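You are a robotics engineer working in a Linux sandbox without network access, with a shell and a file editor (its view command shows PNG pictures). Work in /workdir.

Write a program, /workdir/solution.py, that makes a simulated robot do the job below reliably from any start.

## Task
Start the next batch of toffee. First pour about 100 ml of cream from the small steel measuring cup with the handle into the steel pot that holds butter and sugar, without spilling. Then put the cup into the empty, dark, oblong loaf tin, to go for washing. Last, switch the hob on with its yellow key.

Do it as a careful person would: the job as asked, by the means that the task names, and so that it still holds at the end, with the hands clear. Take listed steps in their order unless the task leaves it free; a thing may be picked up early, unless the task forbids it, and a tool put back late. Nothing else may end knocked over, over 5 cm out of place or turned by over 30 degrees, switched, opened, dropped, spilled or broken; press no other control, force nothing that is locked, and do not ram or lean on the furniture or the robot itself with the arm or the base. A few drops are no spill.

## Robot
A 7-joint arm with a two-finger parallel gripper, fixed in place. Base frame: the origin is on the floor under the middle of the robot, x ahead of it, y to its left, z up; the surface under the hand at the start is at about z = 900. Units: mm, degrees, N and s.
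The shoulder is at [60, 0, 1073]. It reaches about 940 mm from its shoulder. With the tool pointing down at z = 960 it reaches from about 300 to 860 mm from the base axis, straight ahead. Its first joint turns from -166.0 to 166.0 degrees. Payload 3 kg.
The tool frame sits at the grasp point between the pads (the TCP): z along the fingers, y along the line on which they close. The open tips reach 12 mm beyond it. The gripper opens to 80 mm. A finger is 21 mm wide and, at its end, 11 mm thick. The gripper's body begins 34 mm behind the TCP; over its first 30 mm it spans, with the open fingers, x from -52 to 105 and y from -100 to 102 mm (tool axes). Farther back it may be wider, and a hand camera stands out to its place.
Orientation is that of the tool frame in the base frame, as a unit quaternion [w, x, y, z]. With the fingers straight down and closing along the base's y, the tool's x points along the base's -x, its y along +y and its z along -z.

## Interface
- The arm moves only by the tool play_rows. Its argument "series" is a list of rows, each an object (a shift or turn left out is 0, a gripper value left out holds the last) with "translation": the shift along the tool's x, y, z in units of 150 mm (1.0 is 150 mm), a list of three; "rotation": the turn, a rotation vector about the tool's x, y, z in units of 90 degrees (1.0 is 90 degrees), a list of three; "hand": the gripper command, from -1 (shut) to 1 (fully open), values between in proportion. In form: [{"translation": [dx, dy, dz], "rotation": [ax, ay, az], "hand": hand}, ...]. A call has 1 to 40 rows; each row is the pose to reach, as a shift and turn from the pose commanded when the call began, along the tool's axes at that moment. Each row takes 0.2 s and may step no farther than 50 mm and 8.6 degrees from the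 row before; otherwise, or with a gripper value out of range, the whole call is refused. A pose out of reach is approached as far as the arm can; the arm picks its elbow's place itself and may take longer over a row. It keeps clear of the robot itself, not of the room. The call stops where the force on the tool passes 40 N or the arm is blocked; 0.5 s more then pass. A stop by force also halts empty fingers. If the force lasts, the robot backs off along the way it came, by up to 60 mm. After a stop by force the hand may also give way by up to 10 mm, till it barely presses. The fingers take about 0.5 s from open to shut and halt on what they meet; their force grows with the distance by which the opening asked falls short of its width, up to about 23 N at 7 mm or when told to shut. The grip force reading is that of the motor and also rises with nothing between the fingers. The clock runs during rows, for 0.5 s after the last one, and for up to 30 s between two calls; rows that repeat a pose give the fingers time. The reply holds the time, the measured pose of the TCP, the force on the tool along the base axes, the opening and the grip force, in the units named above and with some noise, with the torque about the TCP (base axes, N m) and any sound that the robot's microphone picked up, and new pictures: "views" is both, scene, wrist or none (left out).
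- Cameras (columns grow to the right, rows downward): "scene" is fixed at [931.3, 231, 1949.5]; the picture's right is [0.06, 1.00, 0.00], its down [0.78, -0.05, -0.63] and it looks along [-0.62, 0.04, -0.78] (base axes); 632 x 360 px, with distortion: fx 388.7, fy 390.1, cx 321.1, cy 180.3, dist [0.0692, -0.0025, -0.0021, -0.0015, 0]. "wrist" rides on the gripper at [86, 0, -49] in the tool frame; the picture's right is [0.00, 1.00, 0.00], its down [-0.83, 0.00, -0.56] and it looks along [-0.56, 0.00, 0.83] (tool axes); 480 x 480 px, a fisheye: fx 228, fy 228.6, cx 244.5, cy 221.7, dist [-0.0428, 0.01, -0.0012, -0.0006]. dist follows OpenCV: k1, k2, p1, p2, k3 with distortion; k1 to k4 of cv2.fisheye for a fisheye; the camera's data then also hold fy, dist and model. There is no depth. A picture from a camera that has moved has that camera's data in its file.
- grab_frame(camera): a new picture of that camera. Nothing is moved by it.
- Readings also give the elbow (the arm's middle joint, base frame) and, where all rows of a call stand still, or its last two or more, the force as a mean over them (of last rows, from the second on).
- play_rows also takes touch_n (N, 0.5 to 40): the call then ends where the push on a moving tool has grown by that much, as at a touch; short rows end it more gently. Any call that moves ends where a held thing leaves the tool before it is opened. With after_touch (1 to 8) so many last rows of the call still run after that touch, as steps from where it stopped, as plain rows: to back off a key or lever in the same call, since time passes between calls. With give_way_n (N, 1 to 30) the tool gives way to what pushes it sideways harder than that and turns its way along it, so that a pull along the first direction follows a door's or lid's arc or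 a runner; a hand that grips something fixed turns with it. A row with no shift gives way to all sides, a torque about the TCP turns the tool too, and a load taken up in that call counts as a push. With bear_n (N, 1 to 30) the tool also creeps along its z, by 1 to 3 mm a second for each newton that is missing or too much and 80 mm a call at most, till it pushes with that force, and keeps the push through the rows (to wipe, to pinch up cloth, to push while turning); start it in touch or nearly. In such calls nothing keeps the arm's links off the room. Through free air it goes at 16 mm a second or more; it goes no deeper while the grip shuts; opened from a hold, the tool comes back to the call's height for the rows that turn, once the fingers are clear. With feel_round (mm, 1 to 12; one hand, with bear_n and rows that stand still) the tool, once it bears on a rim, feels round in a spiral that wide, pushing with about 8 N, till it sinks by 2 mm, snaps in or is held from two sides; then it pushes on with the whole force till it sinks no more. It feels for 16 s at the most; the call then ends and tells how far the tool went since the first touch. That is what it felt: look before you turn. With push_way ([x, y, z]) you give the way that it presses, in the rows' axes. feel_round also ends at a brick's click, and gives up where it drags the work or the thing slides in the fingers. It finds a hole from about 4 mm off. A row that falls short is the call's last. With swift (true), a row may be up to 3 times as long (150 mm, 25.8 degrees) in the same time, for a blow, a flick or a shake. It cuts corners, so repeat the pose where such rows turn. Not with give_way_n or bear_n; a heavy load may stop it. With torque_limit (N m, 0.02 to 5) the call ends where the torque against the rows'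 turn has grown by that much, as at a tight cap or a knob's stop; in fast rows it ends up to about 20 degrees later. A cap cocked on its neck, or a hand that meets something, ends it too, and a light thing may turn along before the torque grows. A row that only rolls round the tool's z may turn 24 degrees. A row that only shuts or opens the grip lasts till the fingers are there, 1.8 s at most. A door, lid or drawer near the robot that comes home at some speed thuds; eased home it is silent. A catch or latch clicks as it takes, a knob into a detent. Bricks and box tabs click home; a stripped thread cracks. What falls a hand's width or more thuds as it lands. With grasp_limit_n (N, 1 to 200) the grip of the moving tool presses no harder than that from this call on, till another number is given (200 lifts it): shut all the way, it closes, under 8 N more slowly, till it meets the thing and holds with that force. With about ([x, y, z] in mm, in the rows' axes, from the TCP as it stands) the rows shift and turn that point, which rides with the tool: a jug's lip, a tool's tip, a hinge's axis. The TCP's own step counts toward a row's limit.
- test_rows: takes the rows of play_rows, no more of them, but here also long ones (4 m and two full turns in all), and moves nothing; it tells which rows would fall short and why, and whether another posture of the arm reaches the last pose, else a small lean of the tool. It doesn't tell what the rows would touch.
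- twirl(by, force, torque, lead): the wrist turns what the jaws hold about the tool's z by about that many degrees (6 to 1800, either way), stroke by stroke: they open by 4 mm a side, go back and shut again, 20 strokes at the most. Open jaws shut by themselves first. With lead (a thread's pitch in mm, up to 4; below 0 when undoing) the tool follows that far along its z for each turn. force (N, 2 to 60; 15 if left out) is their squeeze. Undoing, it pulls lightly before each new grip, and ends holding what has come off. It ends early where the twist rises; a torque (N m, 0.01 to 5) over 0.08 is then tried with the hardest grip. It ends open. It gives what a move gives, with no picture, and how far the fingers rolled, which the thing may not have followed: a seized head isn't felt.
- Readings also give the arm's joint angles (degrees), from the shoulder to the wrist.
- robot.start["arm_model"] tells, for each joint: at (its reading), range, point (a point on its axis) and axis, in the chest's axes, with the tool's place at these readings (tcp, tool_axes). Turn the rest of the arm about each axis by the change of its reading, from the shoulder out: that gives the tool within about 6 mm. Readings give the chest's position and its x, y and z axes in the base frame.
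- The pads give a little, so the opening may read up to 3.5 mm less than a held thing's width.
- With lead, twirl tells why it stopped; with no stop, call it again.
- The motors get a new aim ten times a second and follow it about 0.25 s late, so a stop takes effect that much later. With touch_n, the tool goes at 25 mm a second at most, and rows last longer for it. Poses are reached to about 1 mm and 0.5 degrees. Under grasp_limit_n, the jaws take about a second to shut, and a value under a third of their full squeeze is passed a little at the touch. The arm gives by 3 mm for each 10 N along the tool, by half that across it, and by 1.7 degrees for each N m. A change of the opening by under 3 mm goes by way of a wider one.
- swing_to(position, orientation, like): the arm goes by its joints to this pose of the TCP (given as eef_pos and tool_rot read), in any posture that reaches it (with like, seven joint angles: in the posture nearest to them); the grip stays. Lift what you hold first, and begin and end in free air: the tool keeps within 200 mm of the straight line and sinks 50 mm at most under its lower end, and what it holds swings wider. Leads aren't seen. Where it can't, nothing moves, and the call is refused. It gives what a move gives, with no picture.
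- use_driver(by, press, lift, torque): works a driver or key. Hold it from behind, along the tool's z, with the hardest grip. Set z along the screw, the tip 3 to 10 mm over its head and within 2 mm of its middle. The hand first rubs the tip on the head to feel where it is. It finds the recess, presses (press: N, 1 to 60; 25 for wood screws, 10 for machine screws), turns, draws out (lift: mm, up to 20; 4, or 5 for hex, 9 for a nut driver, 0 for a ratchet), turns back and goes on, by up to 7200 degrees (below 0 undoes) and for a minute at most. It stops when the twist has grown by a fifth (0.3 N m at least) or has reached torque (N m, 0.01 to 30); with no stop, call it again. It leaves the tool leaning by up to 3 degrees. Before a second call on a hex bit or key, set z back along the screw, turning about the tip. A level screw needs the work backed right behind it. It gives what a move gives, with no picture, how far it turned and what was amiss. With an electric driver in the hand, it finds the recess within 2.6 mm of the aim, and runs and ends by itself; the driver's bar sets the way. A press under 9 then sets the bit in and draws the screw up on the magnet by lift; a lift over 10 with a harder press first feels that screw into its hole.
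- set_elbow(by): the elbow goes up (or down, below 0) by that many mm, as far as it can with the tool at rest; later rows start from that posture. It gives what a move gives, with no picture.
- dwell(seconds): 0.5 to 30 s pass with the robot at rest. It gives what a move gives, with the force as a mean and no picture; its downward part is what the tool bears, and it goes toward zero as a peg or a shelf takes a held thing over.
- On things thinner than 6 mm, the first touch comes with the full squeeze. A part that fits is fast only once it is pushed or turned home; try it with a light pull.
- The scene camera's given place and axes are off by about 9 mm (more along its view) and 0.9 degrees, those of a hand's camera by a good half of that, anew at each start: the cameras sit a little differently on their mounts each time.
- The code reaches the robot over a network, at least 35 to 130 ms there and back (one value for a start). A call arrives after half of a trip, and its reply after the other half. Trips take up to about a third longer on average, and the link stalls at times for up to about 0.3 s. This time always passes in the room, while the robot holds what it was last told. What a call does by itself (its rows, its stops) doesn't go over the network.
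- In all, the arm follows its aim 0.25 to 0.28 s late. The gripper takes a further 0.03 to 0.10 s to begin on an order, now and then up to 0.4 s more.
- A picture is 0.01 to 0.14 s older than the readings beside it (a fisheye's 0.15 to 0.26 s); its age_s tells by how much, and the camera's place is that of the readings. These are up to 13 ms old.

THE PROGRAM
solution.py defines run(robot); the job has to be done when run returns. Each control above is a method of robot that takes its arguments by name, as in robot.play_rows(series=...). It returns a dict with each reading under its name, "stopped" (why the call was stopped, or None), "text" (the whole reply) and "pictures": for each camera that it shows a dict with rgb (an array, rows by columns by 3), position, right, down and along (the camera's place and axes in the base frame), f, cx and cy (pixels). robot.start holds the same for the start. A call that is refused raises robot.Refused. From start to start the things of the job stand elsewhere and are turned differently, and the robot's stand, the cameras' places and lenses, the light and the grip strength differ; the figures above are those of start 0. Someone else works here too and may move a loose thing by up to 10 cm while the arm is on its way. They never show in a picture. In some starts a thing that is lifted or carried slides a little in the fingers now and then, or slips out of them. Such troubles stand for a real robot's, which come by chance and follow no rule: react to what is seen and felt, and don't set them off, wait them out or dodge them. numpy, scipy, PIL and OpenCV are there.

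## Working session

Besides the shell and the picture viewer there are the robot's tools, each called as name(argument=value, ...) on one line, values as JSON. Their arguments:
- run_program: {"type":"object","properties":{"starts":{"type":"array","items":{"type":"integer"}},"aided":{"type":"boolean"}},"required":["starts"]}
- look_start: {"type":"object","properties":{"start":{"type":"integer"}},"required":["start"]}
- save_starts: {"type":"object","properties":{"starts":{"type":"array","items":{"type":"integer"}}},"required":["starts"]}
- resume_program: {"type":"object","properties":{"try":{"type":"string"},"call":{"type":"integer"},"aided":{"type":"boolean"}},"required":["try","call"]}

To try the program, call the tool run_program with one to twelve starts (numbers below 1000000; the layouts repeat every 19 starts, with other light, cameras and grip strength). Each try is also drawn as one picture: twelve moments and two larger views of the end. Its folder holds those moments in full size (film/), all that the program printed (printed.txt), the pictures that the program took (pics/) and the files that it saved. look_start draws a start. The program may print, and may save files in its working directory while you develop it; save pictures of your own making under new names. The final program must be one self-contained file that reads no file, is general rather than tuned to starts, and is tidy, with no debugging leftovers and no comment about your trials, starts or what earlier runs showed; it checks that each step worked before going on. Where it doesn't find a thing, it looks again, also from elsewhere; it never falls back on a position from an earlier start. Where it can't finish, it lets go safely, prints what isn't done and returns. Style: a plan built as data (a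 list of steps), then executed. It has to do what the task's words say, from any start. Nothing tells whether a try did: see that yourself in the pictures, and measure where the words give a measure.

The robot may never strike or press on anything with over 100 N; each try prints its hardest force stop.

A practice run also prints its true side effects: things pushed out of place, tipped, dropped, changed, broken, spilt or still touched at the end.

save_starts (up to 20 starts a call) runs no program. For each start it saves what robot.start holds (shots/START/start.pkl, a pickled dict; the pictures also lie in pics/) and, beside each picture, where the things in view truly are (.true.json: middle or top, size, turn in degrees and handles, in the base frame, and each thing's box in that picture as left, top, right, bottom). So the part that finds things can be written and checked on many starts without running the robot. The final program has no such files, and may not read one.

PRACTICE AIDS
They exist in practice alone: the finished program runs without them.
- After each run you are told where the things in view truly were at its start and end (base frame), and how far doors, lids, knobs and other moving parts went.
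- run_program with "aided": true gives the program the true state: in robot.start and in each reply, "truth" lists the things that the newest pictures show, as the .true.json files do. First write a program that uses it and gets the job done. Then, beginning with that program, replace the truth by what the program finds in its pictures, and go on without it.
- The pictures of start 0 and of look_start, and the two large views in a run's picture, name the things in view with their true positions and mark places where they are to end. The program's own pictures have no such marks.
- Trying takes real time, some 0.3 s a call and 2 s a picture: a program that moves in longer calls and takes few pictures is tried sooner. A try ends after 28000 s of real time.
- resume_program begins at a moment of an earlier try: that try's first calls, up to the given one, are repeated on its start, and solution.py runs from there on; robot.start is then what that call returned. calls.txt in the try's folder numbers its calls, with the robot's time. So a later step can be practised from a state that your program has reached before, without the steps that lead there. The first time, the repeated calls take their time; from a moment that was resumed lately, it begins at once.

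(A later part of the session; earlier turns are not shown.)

```bash
cd /workdir && dev/build.sh && cmp solution.py dev/solution_v1.py && echo same && wc -l solution.py src/*.py && cat dev/build.sh
```

```text
1187 solution.py
same
  1187 solution.py
    43 src/p0_head.py
   388 src/p1_motion.py
   344 src/p3_vision.py
   417 src/p4_job.py
  2379 total
#!/bin/bash
cd /workdir
if [ "$1" = shadow ]; then cat src/p0_head.py src/p1_motion.py src/p3_vision.py src/p4_job.py dev/spy0.py dev/shadow.py > solution.py
else cat src/p0_head.py src/p1_motion.py src/p3_vision.py src/p4_job.py | grep -v "# DEV" > solution.py; fi
python3 -c "import ast;ast.parse(open('/workdir/solution.py').read())"; wc -l solution.py
```

```bash
cd /workdir && cat src/p4_job.py
```

```text
# ---------------------------------------------------------------- the job

# Places to look from: how far the hand stands short of a target, how far above it, and how far it leans outwards.
HIGH_VIEWS = ((20, 330, 0), (90, 300, 0), (170, 280, 0))
NEAR_VIEWS = ((10, 170, 0), (80, 170, 0), (160, 170, 0))
POT_VIEWS = ((110, 200, 0), (170, 190, 0), (230, 170, 0))
LADEN_POT_VIEWS = ((-40, 170, 0), (20, 170, 0), (-110, 150, 0))
LADEN_VIEWS = ((-70, 210, 0), (0, 220, 18), (70, 230, 32), (130, 230, 36))
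STRAIGHT_ON, FROM_ASIDE = (0, 30, -30, 100, -100, 150, -150), (65, -65, 125, -125)      # turns of the hand
REGRIP_COST = 30


def bowl_grasps():
    """Ways to take the cup, as a cost and four tool poses in its frame: above, beside and round the bowl, and lifted.

    The bowl all but fills the open fingers, so they come down beside it and then run in from the side.
    """
    hand, found = hand_spheres(OPEN), []
    for yaw, pitch, side in itertools.product((130, -130, 155, -155, 180, 50, -50, 25, -25, 0), (0, 13, -13), (1, -1)):
        level = turn(Z, yaw) @ shift(z=-GRASP_DEPTH) @ DOWN
        poses = [level @ shift(x, 0, z) @ turn(Y, pitch) for x, z in ((-RUN_IN, -HOVER), (-side * RUN_IN, 0), (0, 0))]
        way = along([shift(z=40) @ poses[1], *poses[1:]], np.linspace(0, 1, 12))
        spheres = np.concatenate([carried(T, hand) for T in way])
        if clearance(cup_body(), spheres[:, :3], spheres[:, 3]) > 4:
            found.append((abs(pitch - 5) / 2 + (1 - side), [*poses, shift(z=LIFT) @ poses[2]]))
    return found


class Job:
    """What is known of the things, and the steps of the job."""

    def __init__(self, robot):
        self.arm = Arm(robot)
        self.eyes = Eyes(robot)
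        self.hob = self.pot = self.tin = None
        self.held = None                    # the cup's pose in the tool frame
        self.views = []                     # the latest pictures of the hand camera
        self.idle_hob = None                # a view of the hob before its key is pressed
        self.content = self.kept = None     # ml of cream in the cup, at first and now
        self.pressed = False

    # ------------------------------------------------------------ getting about and looking

    def obstacles(self):
        pot = self.hob @ shift(*POT_PLACE) if self.pot is None else self.pot
        found = furniture(self.hob) + pot_walls(pot)
        return found if self.tin is None else found + [tin_walls(self.tin)]

    def outwards(self, thing):
        """The level direction from the shoulder to a thing."""
        return turn(Z, heading(thing[:3, 3] - self.arm.kinematics.shoulder))[:3, 0]

    def load(self):
        """The spheres that cover the hand and what it holds."""
        hand = hand_spheres(self.arm.opening)
        return hand if self.held is None else np.r_[hand, carried(self.held, cup_spheres())]

    def go(self, options):
        """Travels to the best option, high over whatever may stand on the bench."""
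        loose = block(self.hob, (-135, 400), (150, 900), (-100, 25))
        speed = FREE if self.held is None else LADEN
        return self.arm.travel(options, self.obstacles(), self.load(), speed, loose)

    def view(self):
        """Takes a picture with the hand camera, and notes from it how a held cup sits in the fingers."""
        self.arm.play([self.arm.aim], views="wrist")
        picture, tool, opening = self.arm.reading["pictures"]["wrist"], self.arm.pose, self.arm.opening
        if self.held is not None:
            if opening < LEAST_HOLD:
                raise Dropped("the cup is not in the fingers")
            self.held = self.eyes.held_cup(self.eyes.view(picture, tool, opening), tool, self.held)
        self.views = [*self.views[-7:], self.eyes.view(picture, tool, opening, self.held)]
        return self.views[-1]

    def look(self, target, stands, yaws):
        """Goes where the hand camera has a point before it and takes a picture."""
        outwards = heading(target - self.arm.kinematics.shoulder)
        upright = DOWN if self.held is None else levelled(DOWN, self.held)
        options = []
        for (rank, (short, above, lean)), yaw in itertools.product(enumerate(stands), yaws):
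            if not lean or self.kept < np.interp(lean + 15, TILTS, HOLDS):
                pose = flat(*target, outwards + yaw) @ shift(-short, 0, above) @ turn(Y, -lean) @ upright
                options.append((2 * rank + abs(yaw) / 40, [pose], None))
        self.go(options)
        return self.view()

    def seek(self, name, spot, targets, stands):
        """Looks at one target after the other, from two sides if need be, until spot makes out the thing."""
        for yaws, target in itertools.product((STRAIGHT_ON, FROM_ASIDE), targets):
            with contextlib.suppress(NoWay):
                self.look(target, stands, yaws)
                pose = spot(self.views, self.hob)
                if pose is not None:
                    return pose
        raise Trouble(f"the {name} is nowhere to be seen")

    def bench_spots(self):
        return list(apply(self.hob, [(60, y, -20) for y in (500, 700, 280)]))

    def find_hob(self):
        """The hob's rough pose: from where the hand is, by the scene camera, or by a sweep close to the robot."""
        hob = self.eyes.hob(self.view())
        if hob is None:
            hob = self.eyes.hob(self.eyes.scene())
        for azimuth in (30, 0, -30, 60):
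            if hob is None:
                self.arm.move([turn(Z, azimuth) @ shift(400, 0, 1350) @ DOWN], FREE)
                hob = self.eyes.hob(self.view())
        if hob is None:
            raise Trouble("the hob is nowhere to be seen")
        self.hob = hob

    def find_pot(self):
        stands = POT_VIEWS if self.held is None else LADEN_POT_VIEWS
        self.pot = self.seek("pot", self.eyes.pot, [apply(self.hob, POT_PLACE)], stands)

    def find_tin(self):
        last_seen = [] if self.tin is None else [self.tin[:3, 3]]
        stands = HIGH_VIEWS if self.held is None else LADEN_VIEWS
        self.tin = self.seek("tin", self.eyes.tin, last_seen + self.bench_spots(), stands)

    def notice_tin(self):
        """Takes note if the last view happens to show that the tin has been moved."""
        seen = self.eyes.tin(self.views, self.hob)
        if seen is not None and gap(seen, self.tin)[0] > 15:
            self.tin = seen

    def find_cup(self):
        """The cup's pose: found from high up, then made sure of from nearby."""
        self.view()
        rough = self.eyes.bowl(self.views, self.hob)
        if rough is None:
            rough = self.seek("cup", self.eyes.bowl, self.bench_spots(), HIGH_VIEWS)
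        pose = self.seek("cup", self.eyes.cup, [rough[:3, 3], *self.bench_spots()], NEAR_VIEWS)
        self.notice_tin()
        return pose

    # ------------------------------------------------------------ the steps

    def survey(self):
        """Finds the hob, measures on it how the hand camera sits, and finds the pot and the tin."""
        self.arm.grip(OPEN)
        self.find_hob()
        views = []
        for stand, yaws in (((60, 320, 0), (0, 20, -20)), ((110, 180, 0), (45, 30)), ((110, 180, 0), (-45, -30))):
            views.append(self.look(self.hob[:3, 3], [stand], yaws))
            hob = self.eyes.calibrate(views, self.hob)
            if hob is None:
                raise Trouble("the hob is not where it seemed to be")
            self.hob = hob
        self.find_pot()
        self.find_tin()

    def pick_up(self):
        """Takes the cup round its bowl, in the way that will let it go into the tin best."""
        self.arm.grip(OPEN)
        for _ in range(3):
            cup, options = self.find_cup(), []
            for cost, poses in bowl_grasps():
                places = self.places_in_tin(np.linalg.inv(poses[2]))
                options.append((cost + min([place[0] for place in places], default=REGRIP_COST), cup @ poses, poses))
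            _, beside, grasp, _ = self.go(options)
            cup = self.eyes.again(BOWL, self.view(), cup, 8)
            if cup is not None:
                break
        else:
            raise Trouble("the cup does not stay where it is seen")
        beside = cup @ beside
        self.arm.move([shift(z=HOVER) @ beside, shift(z=50) @ beside], FINE)
        if self.arm.glide([beside], FINE, touch_n=3):
            raise Trouble("the fingers met something beside the cup")
        if self.arm.glide([cup @ grasp], CREEP, touch_n=6):
            self.arm.move([beside], CREEP)
            raise Trouble("the fingers did not get round the cup")
        self.arm.grip(0)
        self.held = np.linalg.inv(grasp)
        self.view()
        if abs((grasp @ self.held)[:2, 3]).max() > 10:
            self.release()
            raise Trouble("the fingers are off the cup's middle")
        self.arm.move([shift(z=LIFT) @ self.arm.aim], FINE)

    def pouring_pose(self, yaw, short, tilt):
        """The tool's pose with the cup tipped away from the hand camera, its lip short of the pot's middle."""
        upright = levelled(DOWN, self.held)
        lip = apply(upright @ self.held, (0, 0, 0)) + CUP_RADIUS * X
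        T = turn(Z, yaw) @ turn(Y, tilt) @ shift(*-lip) @ upright
        load = carried(T, self.load())
        x, y, _ = self.pot[:3, 3] - short * self.outwards(self.pot) - 10 * turn(Z, yaw)[:3, 0]
        return shift(x, y, POT_Z + OVER_RIM - min(load[:, 2] - load[:, 3])) @ T

    def go_over_pot(self):
        """Brings the cup over the pot and makes sure that the pot is there. Returns the way to pour."""
        for _ in range(4):
            way = self.go([((way[1] / 20) ** 2, [self.pouring_pose(*way, tilt) for tilt in range(0, 81, 16)], way)
                           for way in itertools.product(range(0, 360, 30), (5, 30, 50, 70))])
            seen = self.eyes.again(POT, self.view(), self.pot, 150)
            if seen is None:
                self.find_pot()
            elif gap(seen, self.pot)[0] > 12:
                self.pot = seen
            else:
                return way
        raise Trouble("the pot is not seen under the cup")

    def weigh_cream(self):
        return (self.arm.rest(WEIGH_TIME) - CUP_WEIGHT) / CREAM_WEIGHT

    def pour(self):
        """Tips the cup over the pot in stages until the portion has left it.

        What is left in the cup after a stage is told by what it can hold at its tilt, and checked by its weight.
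        """
        if self.held is None:
            self.pick_up()
        way = self.go_over_pot()

        def tip(start, end, speed):
            self.arm.move([self.pouring_pose(*way, t) for t in np.linspace(start, end, 6)], speed)
            self.arm.rest(2)

        def tilt_for(ml):
            return np.interp(ml, HOLDS[::-1], TILTS[::-1])

        tip(0, 0, FINE)
        if self.content is None:
            self.content = self.kept = (self.weigh_cream() + self.weigh_cream()) / 2
        if self.content < LEAST_PORTION:
            raise Hopeless(f"the cup holds only about {self.content:.0f} ml")
        keep, tilt, lag = self.content - PORTION, 0.0, 0.0
        for short in (8, 0, 0, 0):
            if self.kept < keep + 4 or tilt > TILTS[-1] - 3:
                break
            tip(tilt, np.clip(tilt_for(keep) + lag - short, tilt + 2, TILTS[-1]), (50, 6))
            weighed = self.weigh_cream()
            self.view()
            tilt = tilt_of(self.arm.pose @ self.held)
            holds = min(self.kept, np.interp(tilt, TILTS, HOLDS))
            self.kept = weighed + np.clip((holds - weighed) * 2 / 3, -WEIGH_ERROR, WEIGH_ERROR)
            lag = tilt - tilt_for(self.kept)
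        tip(tilt, 0, (70, 15))
        print(f"poured about {self.content - self.kept:.0f} ml of the {self.content:.0f} ml in the cup")
        if self.content - self.kept < LEAST_PORTION:
            raise Trouble("too little cream has left the cup")

    def places_in_tin(self, held):
        """Ways to stand the cup in the tin, as a cost and two tool poses: above the tin and in it.

        Where the tin is far, the hand leans towards the robot and may have to let go a little above the floor.
        """
        outwards, walls, found = self.outwards(self.tin), [tin_walls(self.tin)], []
        axis, grasp, shape = np.cross(outwards, Z), np.linalg.inv(held), cup_spheres()
        load = np.r_[shape, carried(grasp, hand_spheres(OPEN))]
        for end, x, skew in itertools.product((0, 180), (-25, -50), (0, 12, -12)):
            level = self.tin @ turn(Z, end) @ shift(x) @ turn(Z, skew)
            for lean, drop in itertools.product(range(0, 31, 5), (0, 7, 14)):
                cup = shift(*-18 * np.sin(np.radians(lean)) * outwards) @ leaned(level, axis, lean)
                cup[2, 3] += TIN_FLOOR_Z + drop - carried(cup, shape)[:, 2].min()
                poses = [shift(z=LIFT) @ leaned(cup, axis, lean / 3) @ grasp, cup @ grasp]
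                if all(map(self.arm.kinematics.in_reach, poses)):
                    spheres = carried(cup, load)
                    free = clearance(walls, spheres[:, :3], spheres[:, 3])
                    if free > LEAST_CLEARANCE:
                        found.append((lean / 2.5 + drop + 2 * max(0, 5 - free) + abs(skew) / 20, poses))
                        if not drop and free > 4:
                            break
        return found

    def put_in_tin(self):
        """Stands the cup on the tin's floor, lets go, and looks whether it is there."""
        if self.held is None and self.cup_is_in_tin():
            return
        for _ in range(6):
            if self.held is None:
                self.pick_up()
            planned_for = self.held
            try:
                above, place = self.go([(cost, [above, shift(z=4) @ place], (above, place))
                                        for cost, (above, place) in self.places_in_tin(self.held)])
            except NoWay:
                self.set_aside()
                continue
            seen = self.eyes.again(TIN, self.view(), self.tin, 8)
            if seen is None:
                self.find_tin()
                continue
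            correction, self.tin = seen @ np.linalg.inv(self.tin), seen
            if max(gap(planned_for, self.held)) < 4:
                break
        else:
            raise Trouble("the cup cannot be brought over the tin")
        self.set_down(correction @ above, correction @ place)
        if not self.cup_is_in_tin():
            raise Trouble("the cup is not seen in the tin")

    def cup_is_in_tin(self):
        for yaws in (STRAIGHT_ON, FROM_ASIDE):
            with contextlib.suppress(NoWay):
                view = self.look(self.tin[:3, 3], NEAR_VIEWS, yaws)
                self.notice_tin()
                if self.eyes.cup_in_tin(view, self.tin):
                    return True
        return False

    def set_aside(self):
        """Stands the cup on a roomy spot of the bench, where it can be taken in another way."""
        options = []
        for x, y in itertools.product((-40, 20, 80), range(200, 601, 50)):
            spot = apply(self.hob, (x, y, BENCH_Z + CUP_HEIGHT - HOB_Z))
            room = clearance(self.obstacles()[1:], spot[None], 0)
            for yaw in range(0, 360, 60) if room > 70 else ():
                T = flat(*spot, yaw) @ np.linalg.inv(self.held)
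                options.append((max(0, 140 - room) / 3, [shift(z=LIFT) @ T, shift(z=6) @ T], (shift(z=LIFT) @ T, T)))
        self.set_down(*self.go(options))

    def set_down(self, above, place):
        """Lowers the cup until it touches and lets go of it."""
        self.arm.move([above], FINE)
        self.arm.glide([place, shift(z=-3) @ place], (20, 5), touch_n=2.5)
        if self.arm.pose[2, 3] > place[2, 3] + 25:
            raise Trouble("the cup met something on its way down")
        self.release()
        self.arm.move([above], FINE)

    def release(self):
        """Opens the fingers and draws them off the cup."""
        self.arm.grip(OPEN)
        self.held = None
        self.arm.move([self.arm.aim @ shift(z=-32)], CREEP)

    def pressing_poses(self):
        """Shut fingers on the yellow key, leaning away from the pot, whose handle hangs over it."""
        key = apply(self.hob, KEY)
        corners = np.array([(x, y, 12) for x in (-9, 9) for y in (-9, 9)], float)
        poses = []
        for side, lean, roll in itertools.product((0, -20, 20), (32, 40), (0, -25, 25)):
            T = turn(Z, heading(self.hob[:3, 0]) + side) @ turn(Y, -lean) @ turn(Z, roll) @ DOWN
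            tips = apply(T, corners)
            middle = np.average(tips, 0, np.exp((tips[:, 2].min() - tips[:, 2]) / 1.5))
            poses.append((abs(roll) / 30 + lean / 10, shift(*key - (*middle[:2], tips[:, 2].min())) @ T))
        return poses

    def hob_is_on(self):
        """Looks at the hob's keys and display. It is on if the figure has changed since the key was pressed."""
        self.hob = self.seek("hob", lambda views, hob: self.eyes.again(HOB, views[-1], hob, 60),
                             [self.hob[:3, 3]], NEAR_VIEWS[1:])
        if not self.pressed:
            self.idle_hob = self.views[-1]
        return self.pressed and self.eyes.display_changed(self.idle_hob, self.views[-1], self.hob)

    def switch_on(self):
        """Presses the yellow key, and again, harder, only if the display has not changed."""
        self.arm.grip(0)
        forces = [6, 10, 15]
        while not self.hob_is_on():
            if not forces:
                raise Trouble("the key does not answer")
            press = self.go([(cost, [shift(z=60) @ T, shift(z=25) @ T], T) for cost, T in self.pressing_poses()])
            self.arm.move([shift(z=8) @ press], FINE)
            self.pressed = True
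            self.arm.glide([shift(z=-6) @ press], (5, 5), touch_n=forces.pop(0))
            self.arm.move([shift(z=60) @ press], FINE)

    # ------------------------------------------------------------ when a step goes wrong

    def recover(self):
        """Gets the hand clear of things, with the cup level if it is still held."""
        if self.held is not None and self.arm.opening < LEAST_HOLD:
            self.held = None
        self.arm.aim = self.arm.pose
        if self.arm.aim[2, 3] < POT_Z + 100:
            self.arm.glide([shift(z=60) @ self.arm.aim], FINE)
        if self.held is not None:
            self.arm.glide([levelled(self.arm.aim, self.held)], FINE)

    def attempt(self, name, step):
        """Runs a step, again if it goes wrong. Returns whether it is done."""
        for again in range(ATTEMPTS):
            try:
                if again:
                    self.recover()
                step(self)
                return True
            except (Trouble, self.arm.robot.Refused) as trouble:
                print(f"could not {name}: {trouble}")
                if isinstance(trouble, Dropped):
                    self.held = None
                if isinstance(trouble, Hopeless):
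                    break
        return False

    def let_go(self):
        """Leaves the cup standing on the bench if it is still held."""
        self.recover()
        if self.held is not None:
            self.set_aside()


PLAN = [
    ("find the hob, the pot and the tin", Job.survey),
    ("pick up the cup", Job.pick_up),
    ("pour the cream into the pot", Job.pour),
    ("put the cup into the tin", Job.put_in_tin),
    ("switch the hob on", Job.switch_on),
]


def run(robot):
    job = Job(robot)
    for number, (name, step) in enumerate(PLAN):
        if not job.attempt(name, step):
            job.attempt("let go safely", Job.let_go)
            print("not done:", "; ".join(name for name, _ in PLAN[number:]))
            return
    print("all steps done")
```

```bash
cd /workdir && cat src/p0_head.py src/p1_motion.py
```

```text
"""Pours about 100 ml of cream into the pot, puts the cup into the loaf tin and switches the hob on.

Units are mm, degrees, N and s. Poses are 4 x 4 matrices in the base frame.
"""
import contextlib
import itertools

import cv2
import numpy as np
from scipy.optimize import least_squares
from scipy.spatial.transform import Rotation, Slerp

X, Y, Z = np.eye(3)

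# Shapes of the things.
BENCH_Z = 900.0
CUP_RADIUS, CUP_HEIGHT, HANDLE_END = 39.3, 52.0, 126.0
TIN_OUTER, TIN_INNER, TIN_TAPER, TIN_HEIGHT = (125.0, 65.0), (118.0, 57.5), 9.5, 70.0
TIN_FLOOR_Z, HOB_Z = 904.0, 964.5
KEY = (0.0, -104.6, 0.5)                # in the hob's frame, whose origin is the middle of the row of keys
POT_RADIUS, POT_Z = 122.0, 1116.0
POT_PLACE = (181.0, 0.0, POT_Z - HOB_Z)  # the middle of the cooking zone, at the height of the rim

# Motion.
ROW_TIME, MAX_ROWS, RAMP_ROWS = 0.2, 40, 3
FREE, LADEN, FINE, CREEP = (200.0, 40.0), (110.0, 28.0), (40.0, 10.0), (15.0, 5.0)      # mm/s and degrees/s
LEAST_CLEARANCE, GOOD_CLEARANCE = 2.5, 40.0
STRAIGHT_ELBOW = 38.0

# Grasping and pouring.
OPEN, GRASP_DEPTH, RUN_IN, HOVER, LIFT = 80.0, 16.0, 30.0, 75.0, 110.0
LEAST_HOLD = 2 * CUP_RADIUS - 12        # the opening below which the fingers are not round the bowl
OVER_RIM = 22.0                         # how far the cup and the hand stay above the pot
PORTION, LEAST_PORTION = 100.0, 82.0    # ml
WEIGH_TIME, WEIGH_ERROR = 20.0, 7.0     # s, and the ml by which a weighing that long may be off
CUP_WEIGHT, CREAM_WEIGHT = 0.70, 0.0098     # N, and N for each ml
TILTS, HOLDS = (28, 36, 43, 52, 62, 71, 90), (126, 97, 77, 47, 24, 13, 0)   # ml that the cup keeps at a tilt

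ATTEMPTS = 3

# Seeing.
BENCH_AREA = ((-140, 400), (150, 880))     # where the cup and the tin are looked for, in the hob's frame
EDGE_FLOOR = 2.5        # a change of brightness from one pixel to the next that is more than grain


# ---------------------------------------------------------------- poses (4 x 4 matrices)

def shift(x=0.0, y=0.0, z=0.0):
    T = np.eye(4)
    T[:3, 3] = x, y, z
    return T


def turn(axis, degrees):
    T = np.eye(4)
    T[:3, :3] = Rotation.from_rotvec(np.asarray(axis, float) * np.radians(degrees)).as_matrix()
    return T


def flat(x, y, z, yaw):
    """A level frame at a point, turned about the vertical."""
    return shift(x, y, z) @ turn(Z, yaw)


def leaned(T, axis, degrees):
    """A pose turned on the spot about an axis of the base frame."""
    return shift(*T[:3, 3]) @ turn(axis, degrees) @ shift(*-T[:3, 3]) @ T


def apply(T, points):
    return np.asarray(points, float) @ T[:3, :3].T + T[:3, 3]


def heading(vector):
    return np.degrees(np.arctan2(vector[1], vector[0]))


def wrap(degrees, period=360.0):
    return (degrees + period / 2) % period - period / 2


def gap(A, B):
    """Distance and angle between two poses."""
    cosine = (np.trace(A[:3, :3].T @ B[:3, :3]) - 1) / 2
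    return np.linalg.norm(A[:3, 3] - B[:3, 3]), np.degrees(np.arccos(np.clip(cosine, -1, 1)))


def tilt_of(T):
    return np.degrees(np.arccos(np.clip(T[2, 2], -1, 1)))


def leg_times(poses, speed):
    return np.array([max(np.divide(gap(a, b), speed).max(), 1e-6) for a, b in zip(poses, poses[1:])])


def along(poses, shares, speed=(4.0, 1.0)):
    """Poses at the given shares (0 to 1) of the time it takes to run through a chain of poses."""
    knots = np.r_[0, np.cumsum(leg_times(poses, speed))]
    times = np.clip(shares, 0, 1) * knots[-1]
    poses = np.asarray(poses)
    result = np.tile(np.eye(4), (len(times), 1, 1))
    result[:, :3, :3] = Slerp(knots, Rotation.from_matrix(poses[:, :3, :3]))(times).as_matrix()
    for k in range(3):
        result[:, k, 3] = np.interp(times, knots, poses[:, k, 3])
    return result


DOWN = turn(Y, 180)     # fingers down, hand camera towards -x


def levelled(tool, held):
    """A tool pose turned on the spot until a cup held like this is level."""
    T = tool.copy()
    T[:3, :3] = Rotation.align_vectors([Z], [(tool @ held)[:3, 2]])[0].as_matrix() @ tool[:3, :3]
    return T


# ---------------------------------------------------------------- the robot's body and the room

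def hand_spheres(opening):
    """Fingers, gripper body, cameras and flange as spheres (x, y, z, radius) in the tool frame."""
    spheres = [(x, y, -46, 12) for x in (-20, 0, 20) for y in range(-90, 91, 15)]
    spheres += [(0, y, z, 32) for y in range(-72, 73, 24) for z in (-70, -95)]
    spheres += [(-38, y, z, 15) for y in (-10, 10) for z in (-52, -78)]
    spheres += [(88, 0, -55, 21), (60, 0, -78, 13), (40, 0, -95, 13)] + [(26, y, -70, 20) for y in range(-60, 61, 24)]
    spheres += [(0, 0, -130, 47), (-14, -62, -128, 27), (14, -62, -128, 27), (0, 0, -197, 50), (0, 0, -242, 50)]
    for side in (-1, 1):
        for x in (-5, 5):
            spheres += [(x, side * (opening / 2 + out), z, r) for out, z, r in ((5, 6, 6), (9, -8, 7), (19, -24, 8))]
    return np.array(spheres, float)


def cup_spheres():
    """The cup's outline as points (x, y, z, radius) in its own frame: rim's middle, x along the handle."""
    angles = np.radians(np.arange(0, 360, 22.5))
    rings = [(CUP_RADIUS * np.cos(a), CUP_RADIUS * np.sin(a), z, 0) for a in angles for z in (0, -CUP_HEIGHT)]
    return np.array(rings + [(x, 0, -2, 9) for x in (70, 95, HANDLE_END - 9)])


def carried(T, spheres):
    return np.c_[apply(T, spheres[:, :3]), spheres[:, 3]]


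class Kinematics:
    """The arm's joints, for many postures at once."""

    def __init__(self, start):
        model = start["arm_model"]
        chest = np.eye(4)
        chest[:3, :3], chest[:3, 3] = np.transpose(start["chest axes"]), start["chest position"]
        self.at = np.array(model["at"])
        self.low, self.high = np.transpose(model["range"])
        self.points = apply(chest, model["point"])
        self.axes = np.array(model["axis"]) @ chest[:3, :3].T
        self.axes /= np.linalg.norm(self.axes, axis=1, keepdims=True)
        self.cross = np.array([np.cross(np.eye(3), axis) for axis in self.axes])
        self.tool = shift(*model["tcp"])
        self.tool[:3, :3] = Rotation.from_matrix(np.transpose(model["tool_axes"])).as_matrix()
        self.tool = chest @ self.tool
        self.shoulder = self.points[0]

    def forward(self, q):
        """Tool poses, and a point on each joint's axis with that axis."""
        T = np.tile(np.eye(4), (len(q), 1, 1))
        points, axes = np.empty((2, len(q), 7, 3))
        for j, angle in enumerate(np.radians(q - self.at).T[:, :, None, None]):
            points[:, j] = T[:, :3, :3] @ self.points[j] + T[:, :3, 3]
            axes[:, j] = T[:, :3, :3] @ self.axes[j]
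            R = np.eye(3) + np.sin(angle) * self.cross[j] + (1 - np.cos(angle)) * (self.cross[j] @ self.cross[j])
            T[:, :3, 3] = points[:, j]
            T[:, :3, :3] = T[:, :3, :3] @ R
            T[:, :3, 3] -= T[:, :3, :3] @ self.points[j]
        return T @ self.tool, points, axes

    def solve(self, q, targets, rounds=4):
        """The postures that reach the targets with the least joint motion, and how far they miss."""
        low = np.maximum(self.low, [-999, -999, -999, STRAIGHT_ELBOW, -999, -999, -999])
        for step in range(rounds + 1):
            T, points, axes = self.forward(q)
            twist = Rotation.from_matrix(targets[:, :3, :3] @ T[:, :3, :3].transpose(0, 2, 1)).as_rotvec()
            error = np.c_[targets[:, :3, 3] - T[:, :3, 3], 200 * twist]
            if step == rounds:
                return q, np.linalg.norm(error, axis=1)
            J = np.concatenate([np.cross(axes, T[:, None, :3, 3] - points), 200 * axes], 2)
            for _ in range(2):
                change = (J @ np.linalg.solve(J.transpose(0, 2, 1) @ J + 30 * np.eye(6), error[..., None]))[..., 0]
                J = J * ~(((q <= low) & (change < 0)) | ((q >= self.high) & (change > 0)))[..., None]
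            change = np.degrees(change)
            q = np.clip(q + change / np.maximum(1, abs(change).max(1, keepdims=True) / 15), low, self.high)

    def follow(self, q, paths):
        """Postures and misses along paths (path, step, 4, 4) that all begin at the posture q."""
        postures, misses = [], []
        q = np.tile(q, (len(paths), 1))
        for targets in paths.transpose(1, 0, 2, 3):
            q, miss = self.solve(q, targets)
            postures.append(q)
            misses.append(miss)
        return np.stack(postures, 1), np.stack(misses, 1)

    def spheres(self, q, hand):
        """Middles and radii of the spheres that cover the arm and what is given for the hand."""
        T, points, axes = self.forward(q)
        forearm = np.array([(260, 0, 58), (215, 0, 58), (170, 45, 50), (120, 80, 38), (70, 90, 38), (0, 72, 55),
                            (0, -8, 52)], float)
        middles = [points[:, None, 5] - forearm[:, :1] * axes[:, None, 4] + forearm[:, 1:2] * axes[:, None, 5],
                   points[:, None, 3] + np.array([[-55], [55]]) * axes[:, None, 3],
                   hand[:, :3] @ T[:, :3, :3].transpose(0, 2, 1) + T[:, None, :3, 3]]
        return np.concatenate(middles, 1), np.r_[forearm[:, 2], 62, 62, hand[:, 3]]

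    def in_reach(self, T):
        """Whether the wrist can lie within the stretched arm's length for a tool pose."""
        towards = self.shoulder - apply(T, (0, 0, -207))
        axial = towards @ T[:3, 2]
        return np.hypot(np.linalg.norm(towards - axial * T[:3, 2]) - 88, axial) < 714


def corner_distance(a, b):
    """Signed distance to the region where both signed distances, at right angles, are negative."""
    return np.hypot(np.maximum(a, 0), np.maximum(b, 0)) + np.minimum(np.maximum(a, b), 0)


def block(frame, xs, ys, zs, rounding=0.0):
    """Distance function of an upright block in a level frame; rounding takes off its upright edges."""
    back = np.linalg.inv(frame)
    middle, half = np.mean([xs, ys, zs], 1), np.ptp([xs, ys, zs], axis=1) / 2

    def distance(points):
        p = abs(apply(back, points) - middle) - half
        return corner_distance(corner_distance(p[..., 0] + rounding, p[..., 1] + rounding) - rounding, p[..., 2])
    return distance


def column(frame, x, y, radius, zs):
    return block(frame, (x - radius, x + radius), (y - radius, y + radius), zs, radius)


def tin_walls(tin):
    """Distance function of the loaf tin's tapering walls."""
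    back = np.linalg.inv(tin)

    def distance(points):
        p = apply(back, points)
        x, y, taper = abs(p[..., 0]), abs(p[..., 1]), np.clip(-p[..., 2] / TIN_HEIGHT, 0, 1) * TIN_TAPER
        outside = corner_distance(x - TIN_OUTER[0], y - TIN_OUTER[1])
        inside = np.minimum(TIN_INNER[0] - x, TIN_INNER[1] - y) - taper
        return corner_distance(np.maximum(outside, inside), p[..., 2])
    return distance


def cup_body():
    """The bowl, a little slimmer than it is, and the handle, in the cup's frame."""
    return [column(np.eye(4), 0, 0, CUP_RADIUS - 5, (-CUP_HEIGHT, 0)),
            block(np.eye(4), (0, HANDLE_END), (-10, 10), (-4, 0))]


def pot_walls(pot):
    """The pot and its handles, which lie along x."""
    return [column(pot, 0, 0, POT_RADIUS + 1, (-200, 0)), block(pot, (-186, 186), (-56, 56), (-18, 2), 25)]


def furniture(hob):
    """What stands fixed round the hob, in the hob's frame: x to the back of the bench, y to its left."""
    level = hob @ shift(z=-hob[2, 3])
    return [block(level, (-135, 600), (-2000, 2000), (0, BENCH_Z)),             # bench
            block(level, (-38, 332), (-148, 148), (0, HOB_Z)),                  # hob
            column(level, 301, 388, 20, (0, 1700)),                             # post of the shelves
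            block(level, (280, 700), (-2000, 408), (1280, 2000)),               # shelves
            block(level, (-25, 260), (-430, -210), (0, 980)),                   # scale
            block(level, (125, 400), (825, 1400), (0, 1000))]                   # filled tins


def clearance(obstacles, middles, radii):
    return (np.min([distance(middles) for distance in obstacles], 0) - radii).min(-1)


# ---------------------------------------------------------------- moving

class Trouble(Exception):
    """A step did not work."""


class NoWay(Trouble):
    """The arm cannot get to any of the poses that would do."""


class Hopeless(Trouble):
    """Trying again would not help."""


class Dropped(Trouble):
    """What the fingers held has left them."""


class Arm:
    """Runs chains of tool poses on the robot and finds ways that keep clear of obstacles."""

    def __init__(self, robot):
        self.robot = robot
        self.kinematics = Kinematics(robot.start)
        self.reading = robot.start
        self.aim = self.pose

    @property
    def pose(self):
        w, x, y, z = self.reading["tool_rot"]
        T = shift(*self.reading["eef_pos"])
        T[:3, :3] = Rotation.from_quat([x, y, z, w]).as_matrix()
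        return T

    @property
    def joints(self):
        return np.array(self.reading["joint angles"])

    @property
    def opening(self):
        return self.reading["opening"]

    def play(self, poses, opening=None, **options):
        """One call, a row for each pose. Returns why it was stopped, or None."""
        rows = []
        for step in np.linalg.inv(self.aim) @ np.asarray(poses):
            rows.append({"translation": (step[:3, 3] / 150).tolist(),
                         "rotation": (Rotation.from_matrix(step[:3, :3]).as_rotvec(degrees=True) / 90).tolist()})
            if opening is not None:
                rows[-1]["hand"] = opening / 40 - 1
        self.reading = self.robot.play_rows(series=rows, **options)
        stopped = self.reading["stopped"]
        distance, angle = gap(poses[-1], self.pose)
        if not stopped and (distance > 12 or angle > 4):
            stopped = "the arm fell short"
        self.aim = self.pose if stopped else poses[-1]
        if stopped and "left the tool" in stopped:
            raise Dropped("the cup slipped out of the fingers")
        return stopped

    def glide(self, poses, speed, **options):
        """Runs through poses with a soft start and stop. Returns why it was stopped, or None."""
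        chain = [self.aim, *poses]
        count = int(np.ceil(leg_times(chain, speed).sum() / ROW_TIME)) + RAMP_ROWS
        calls = int(np.ceil(count / (MAX_ROWS - RAMP_ROWS - 1)))
        count = int(np.ceil((count - RAMP_ROWS) / calls)) + RAMP_ROWS
        pace = np.minimum(np.minimum(np.arange(1, count + 1), np.arange(count, 0, -1)), RAMP_ROWS + 1)
        for call in range(calls):
            rows = along(chain, (call + np.cumsum(pace) / pace.sum()) / calls, speed)
            stopped = self.play([*rows, rows[-1]], **options)
            if stopped:
                return stopped
        return None

    def move(self, poses, speed, **options):
        stopped = self.glide(poses, speed, **options)
        if stopped:
            raise Trouble(stopped)

    def grip(self, opening):
        self.play([self.aim] * 4, opening)

    def rest(self, seconds):
        """Stands still and returns the mean weight that the tool bears."""
        self.reading = self.robot.dwell(seconds=seconds)
        return -self.reading["mean force"][2]

    def routes(self, goal):
        """Ways to a goal, each as legs: up, across (turning either way round, straight or bowed inwards), down."""
        start = self.aim
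        (x0, y0, z0), (x1, y1, z1) = start[:3, 3], goal[:3, 3]
        x, y, z, w = Rotation.from_matrix(goal[:3, :3] @ start[:3, :3].T).as_quat()
        yaw = wrap(2 * np.degrees(np.arctan2(z, w)))
        inwards = self.kinematics.shoulder[:2] - [(x0 + x1) / 2, (y0 + y1) / 2]
        top = max(z0, z1)
        heights = {(z0, z1), (top, top), (z0, z0) if z0 > z1 else (z0, top), (max(top, 1200), max(top, 1200))}
        for swing in [yaw] + [yaw - np.sign(yaw) * 360] * bool(abs(yaw) > 25):
            halfway = along([turn(Z, swing / 2) @ start, turn(Z, -swing / 2) @ goal], [0.5])[0]
            for h0, h1 in heights:
                for bow in (0, 0.25):
                    middle = halfway.copy()
                    middle[:3, 3] = *(np.array([x0 + x1, y0 + y1]) / 2 + bow * inwards), max(h0, h1)
                    if not bow:
                        middle[2, 3] = (h0 + h1) / 2
                    yield [[shift(z=h0 - z0) @ start], [middle, shift(z=h1 - z1) @ goal], [goal]]

    def rate(self, options, obstacles, hand, way_only):
        """Of options (cost, poses, label), the cheapest that the arm can get to and run through: cost, label, legs."""
        trials, paths = [], []
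        for cost, poses, label in options:
            work = along([poses[0], *poses], np.linspace(0, 1, 16)[1:])
            for legs in self.routes(poses[0]):
                chain = [self.aim] + [pose for leg in legs for pose in leg]
                if all(gap(self.aim, T)[0] < 1 or self.kinematics.in_reach(T) for T in chain):
                    trials.append((cost + leg_times(chain, (100, 30)).sum(), label, legs))
                    paths.append(np.concatenate([along(chain, np.linspace(0, 1, 40)), work]))
        best = (np.inf, None, None)
        if not trials:
            return best
        q, miss = self.kinematics.follow(self.joints, np.array(paths))
        slack = np.minimum(q - self.kinematics.low, self.kinematics.high - q).min(2)
        strain = (3 * np.clip(1 - slack / 12, 0, 1).mean(1) + 6 * np.clip(1 - slack[:, 39:] / 12, 0, 1).max(1)
                  + abs(q[:, 39:, 2]).max(1) / 20 + np.clip(abs(np.diff(q, axis=1)).max((1, 2)) - 15, 0, None) / 2)
        costs = np.array([trial[0] for trial in trials]) + strain
        for k in np.argsort(costs):
            if costs[k] < best[0] and miss[k].max() < 2.5:
                middles, radii = self.kinematics.spheres(q[k], hand)
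                free = clearance(obstacles, middles, radii)
                free[:40] = np.minimum(free[:40], clearance([way_only], middles[:40], radii))
                tight = np.clip(1 - free / GOOD_CLEARANCE, 0, None) ** 2
                cost = costs[k] + 3 * tight[1:39].sum() + 25 * tight[40:].max() + 3 * max(0, 6 - free[1:].min()) ** 2
                if free[1:].min() > min(LEAST_CLEARANCE, free[0] - 1) and cost < best[0]:
                    best = (cost, *trials[k][1:])
                    self.rated = getattr(self, 'rated', {}); self.rated[cost] = (q[k], free)  # DEV
        return best

    def travel(self, options, obstacles, hand, speed, way_only):
        """Goes to the first pose of the best of options (cost, poses, label) and returns its label.

        The obstacle way_only counts on the way to that pose alone.
        """
        options = sorted((option for option in options if all(map(self.kinematics.in_reach, option[1]))),
                         key=lambda option: option[0])
        best = (np.inf, None, None)
        for first in range(0, len(options), 8):
            if options[first][0] + 15 < best[0]:
                rated = self.rate(options[first:first + 8], obstacles, hand, way_only)
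                best = min(best, rated, key=lambda choice: choice[0])
        if best[2] is None:
            raise NoWay("the arm finds no clear way")
        self.forecast = self.rated[best[0]]  # DEV
        for leg in best[2]:
            if max(gap(self.aim, leg[-1])) > 0.2:
                self.move(leg, speed)
        return best[1]
```

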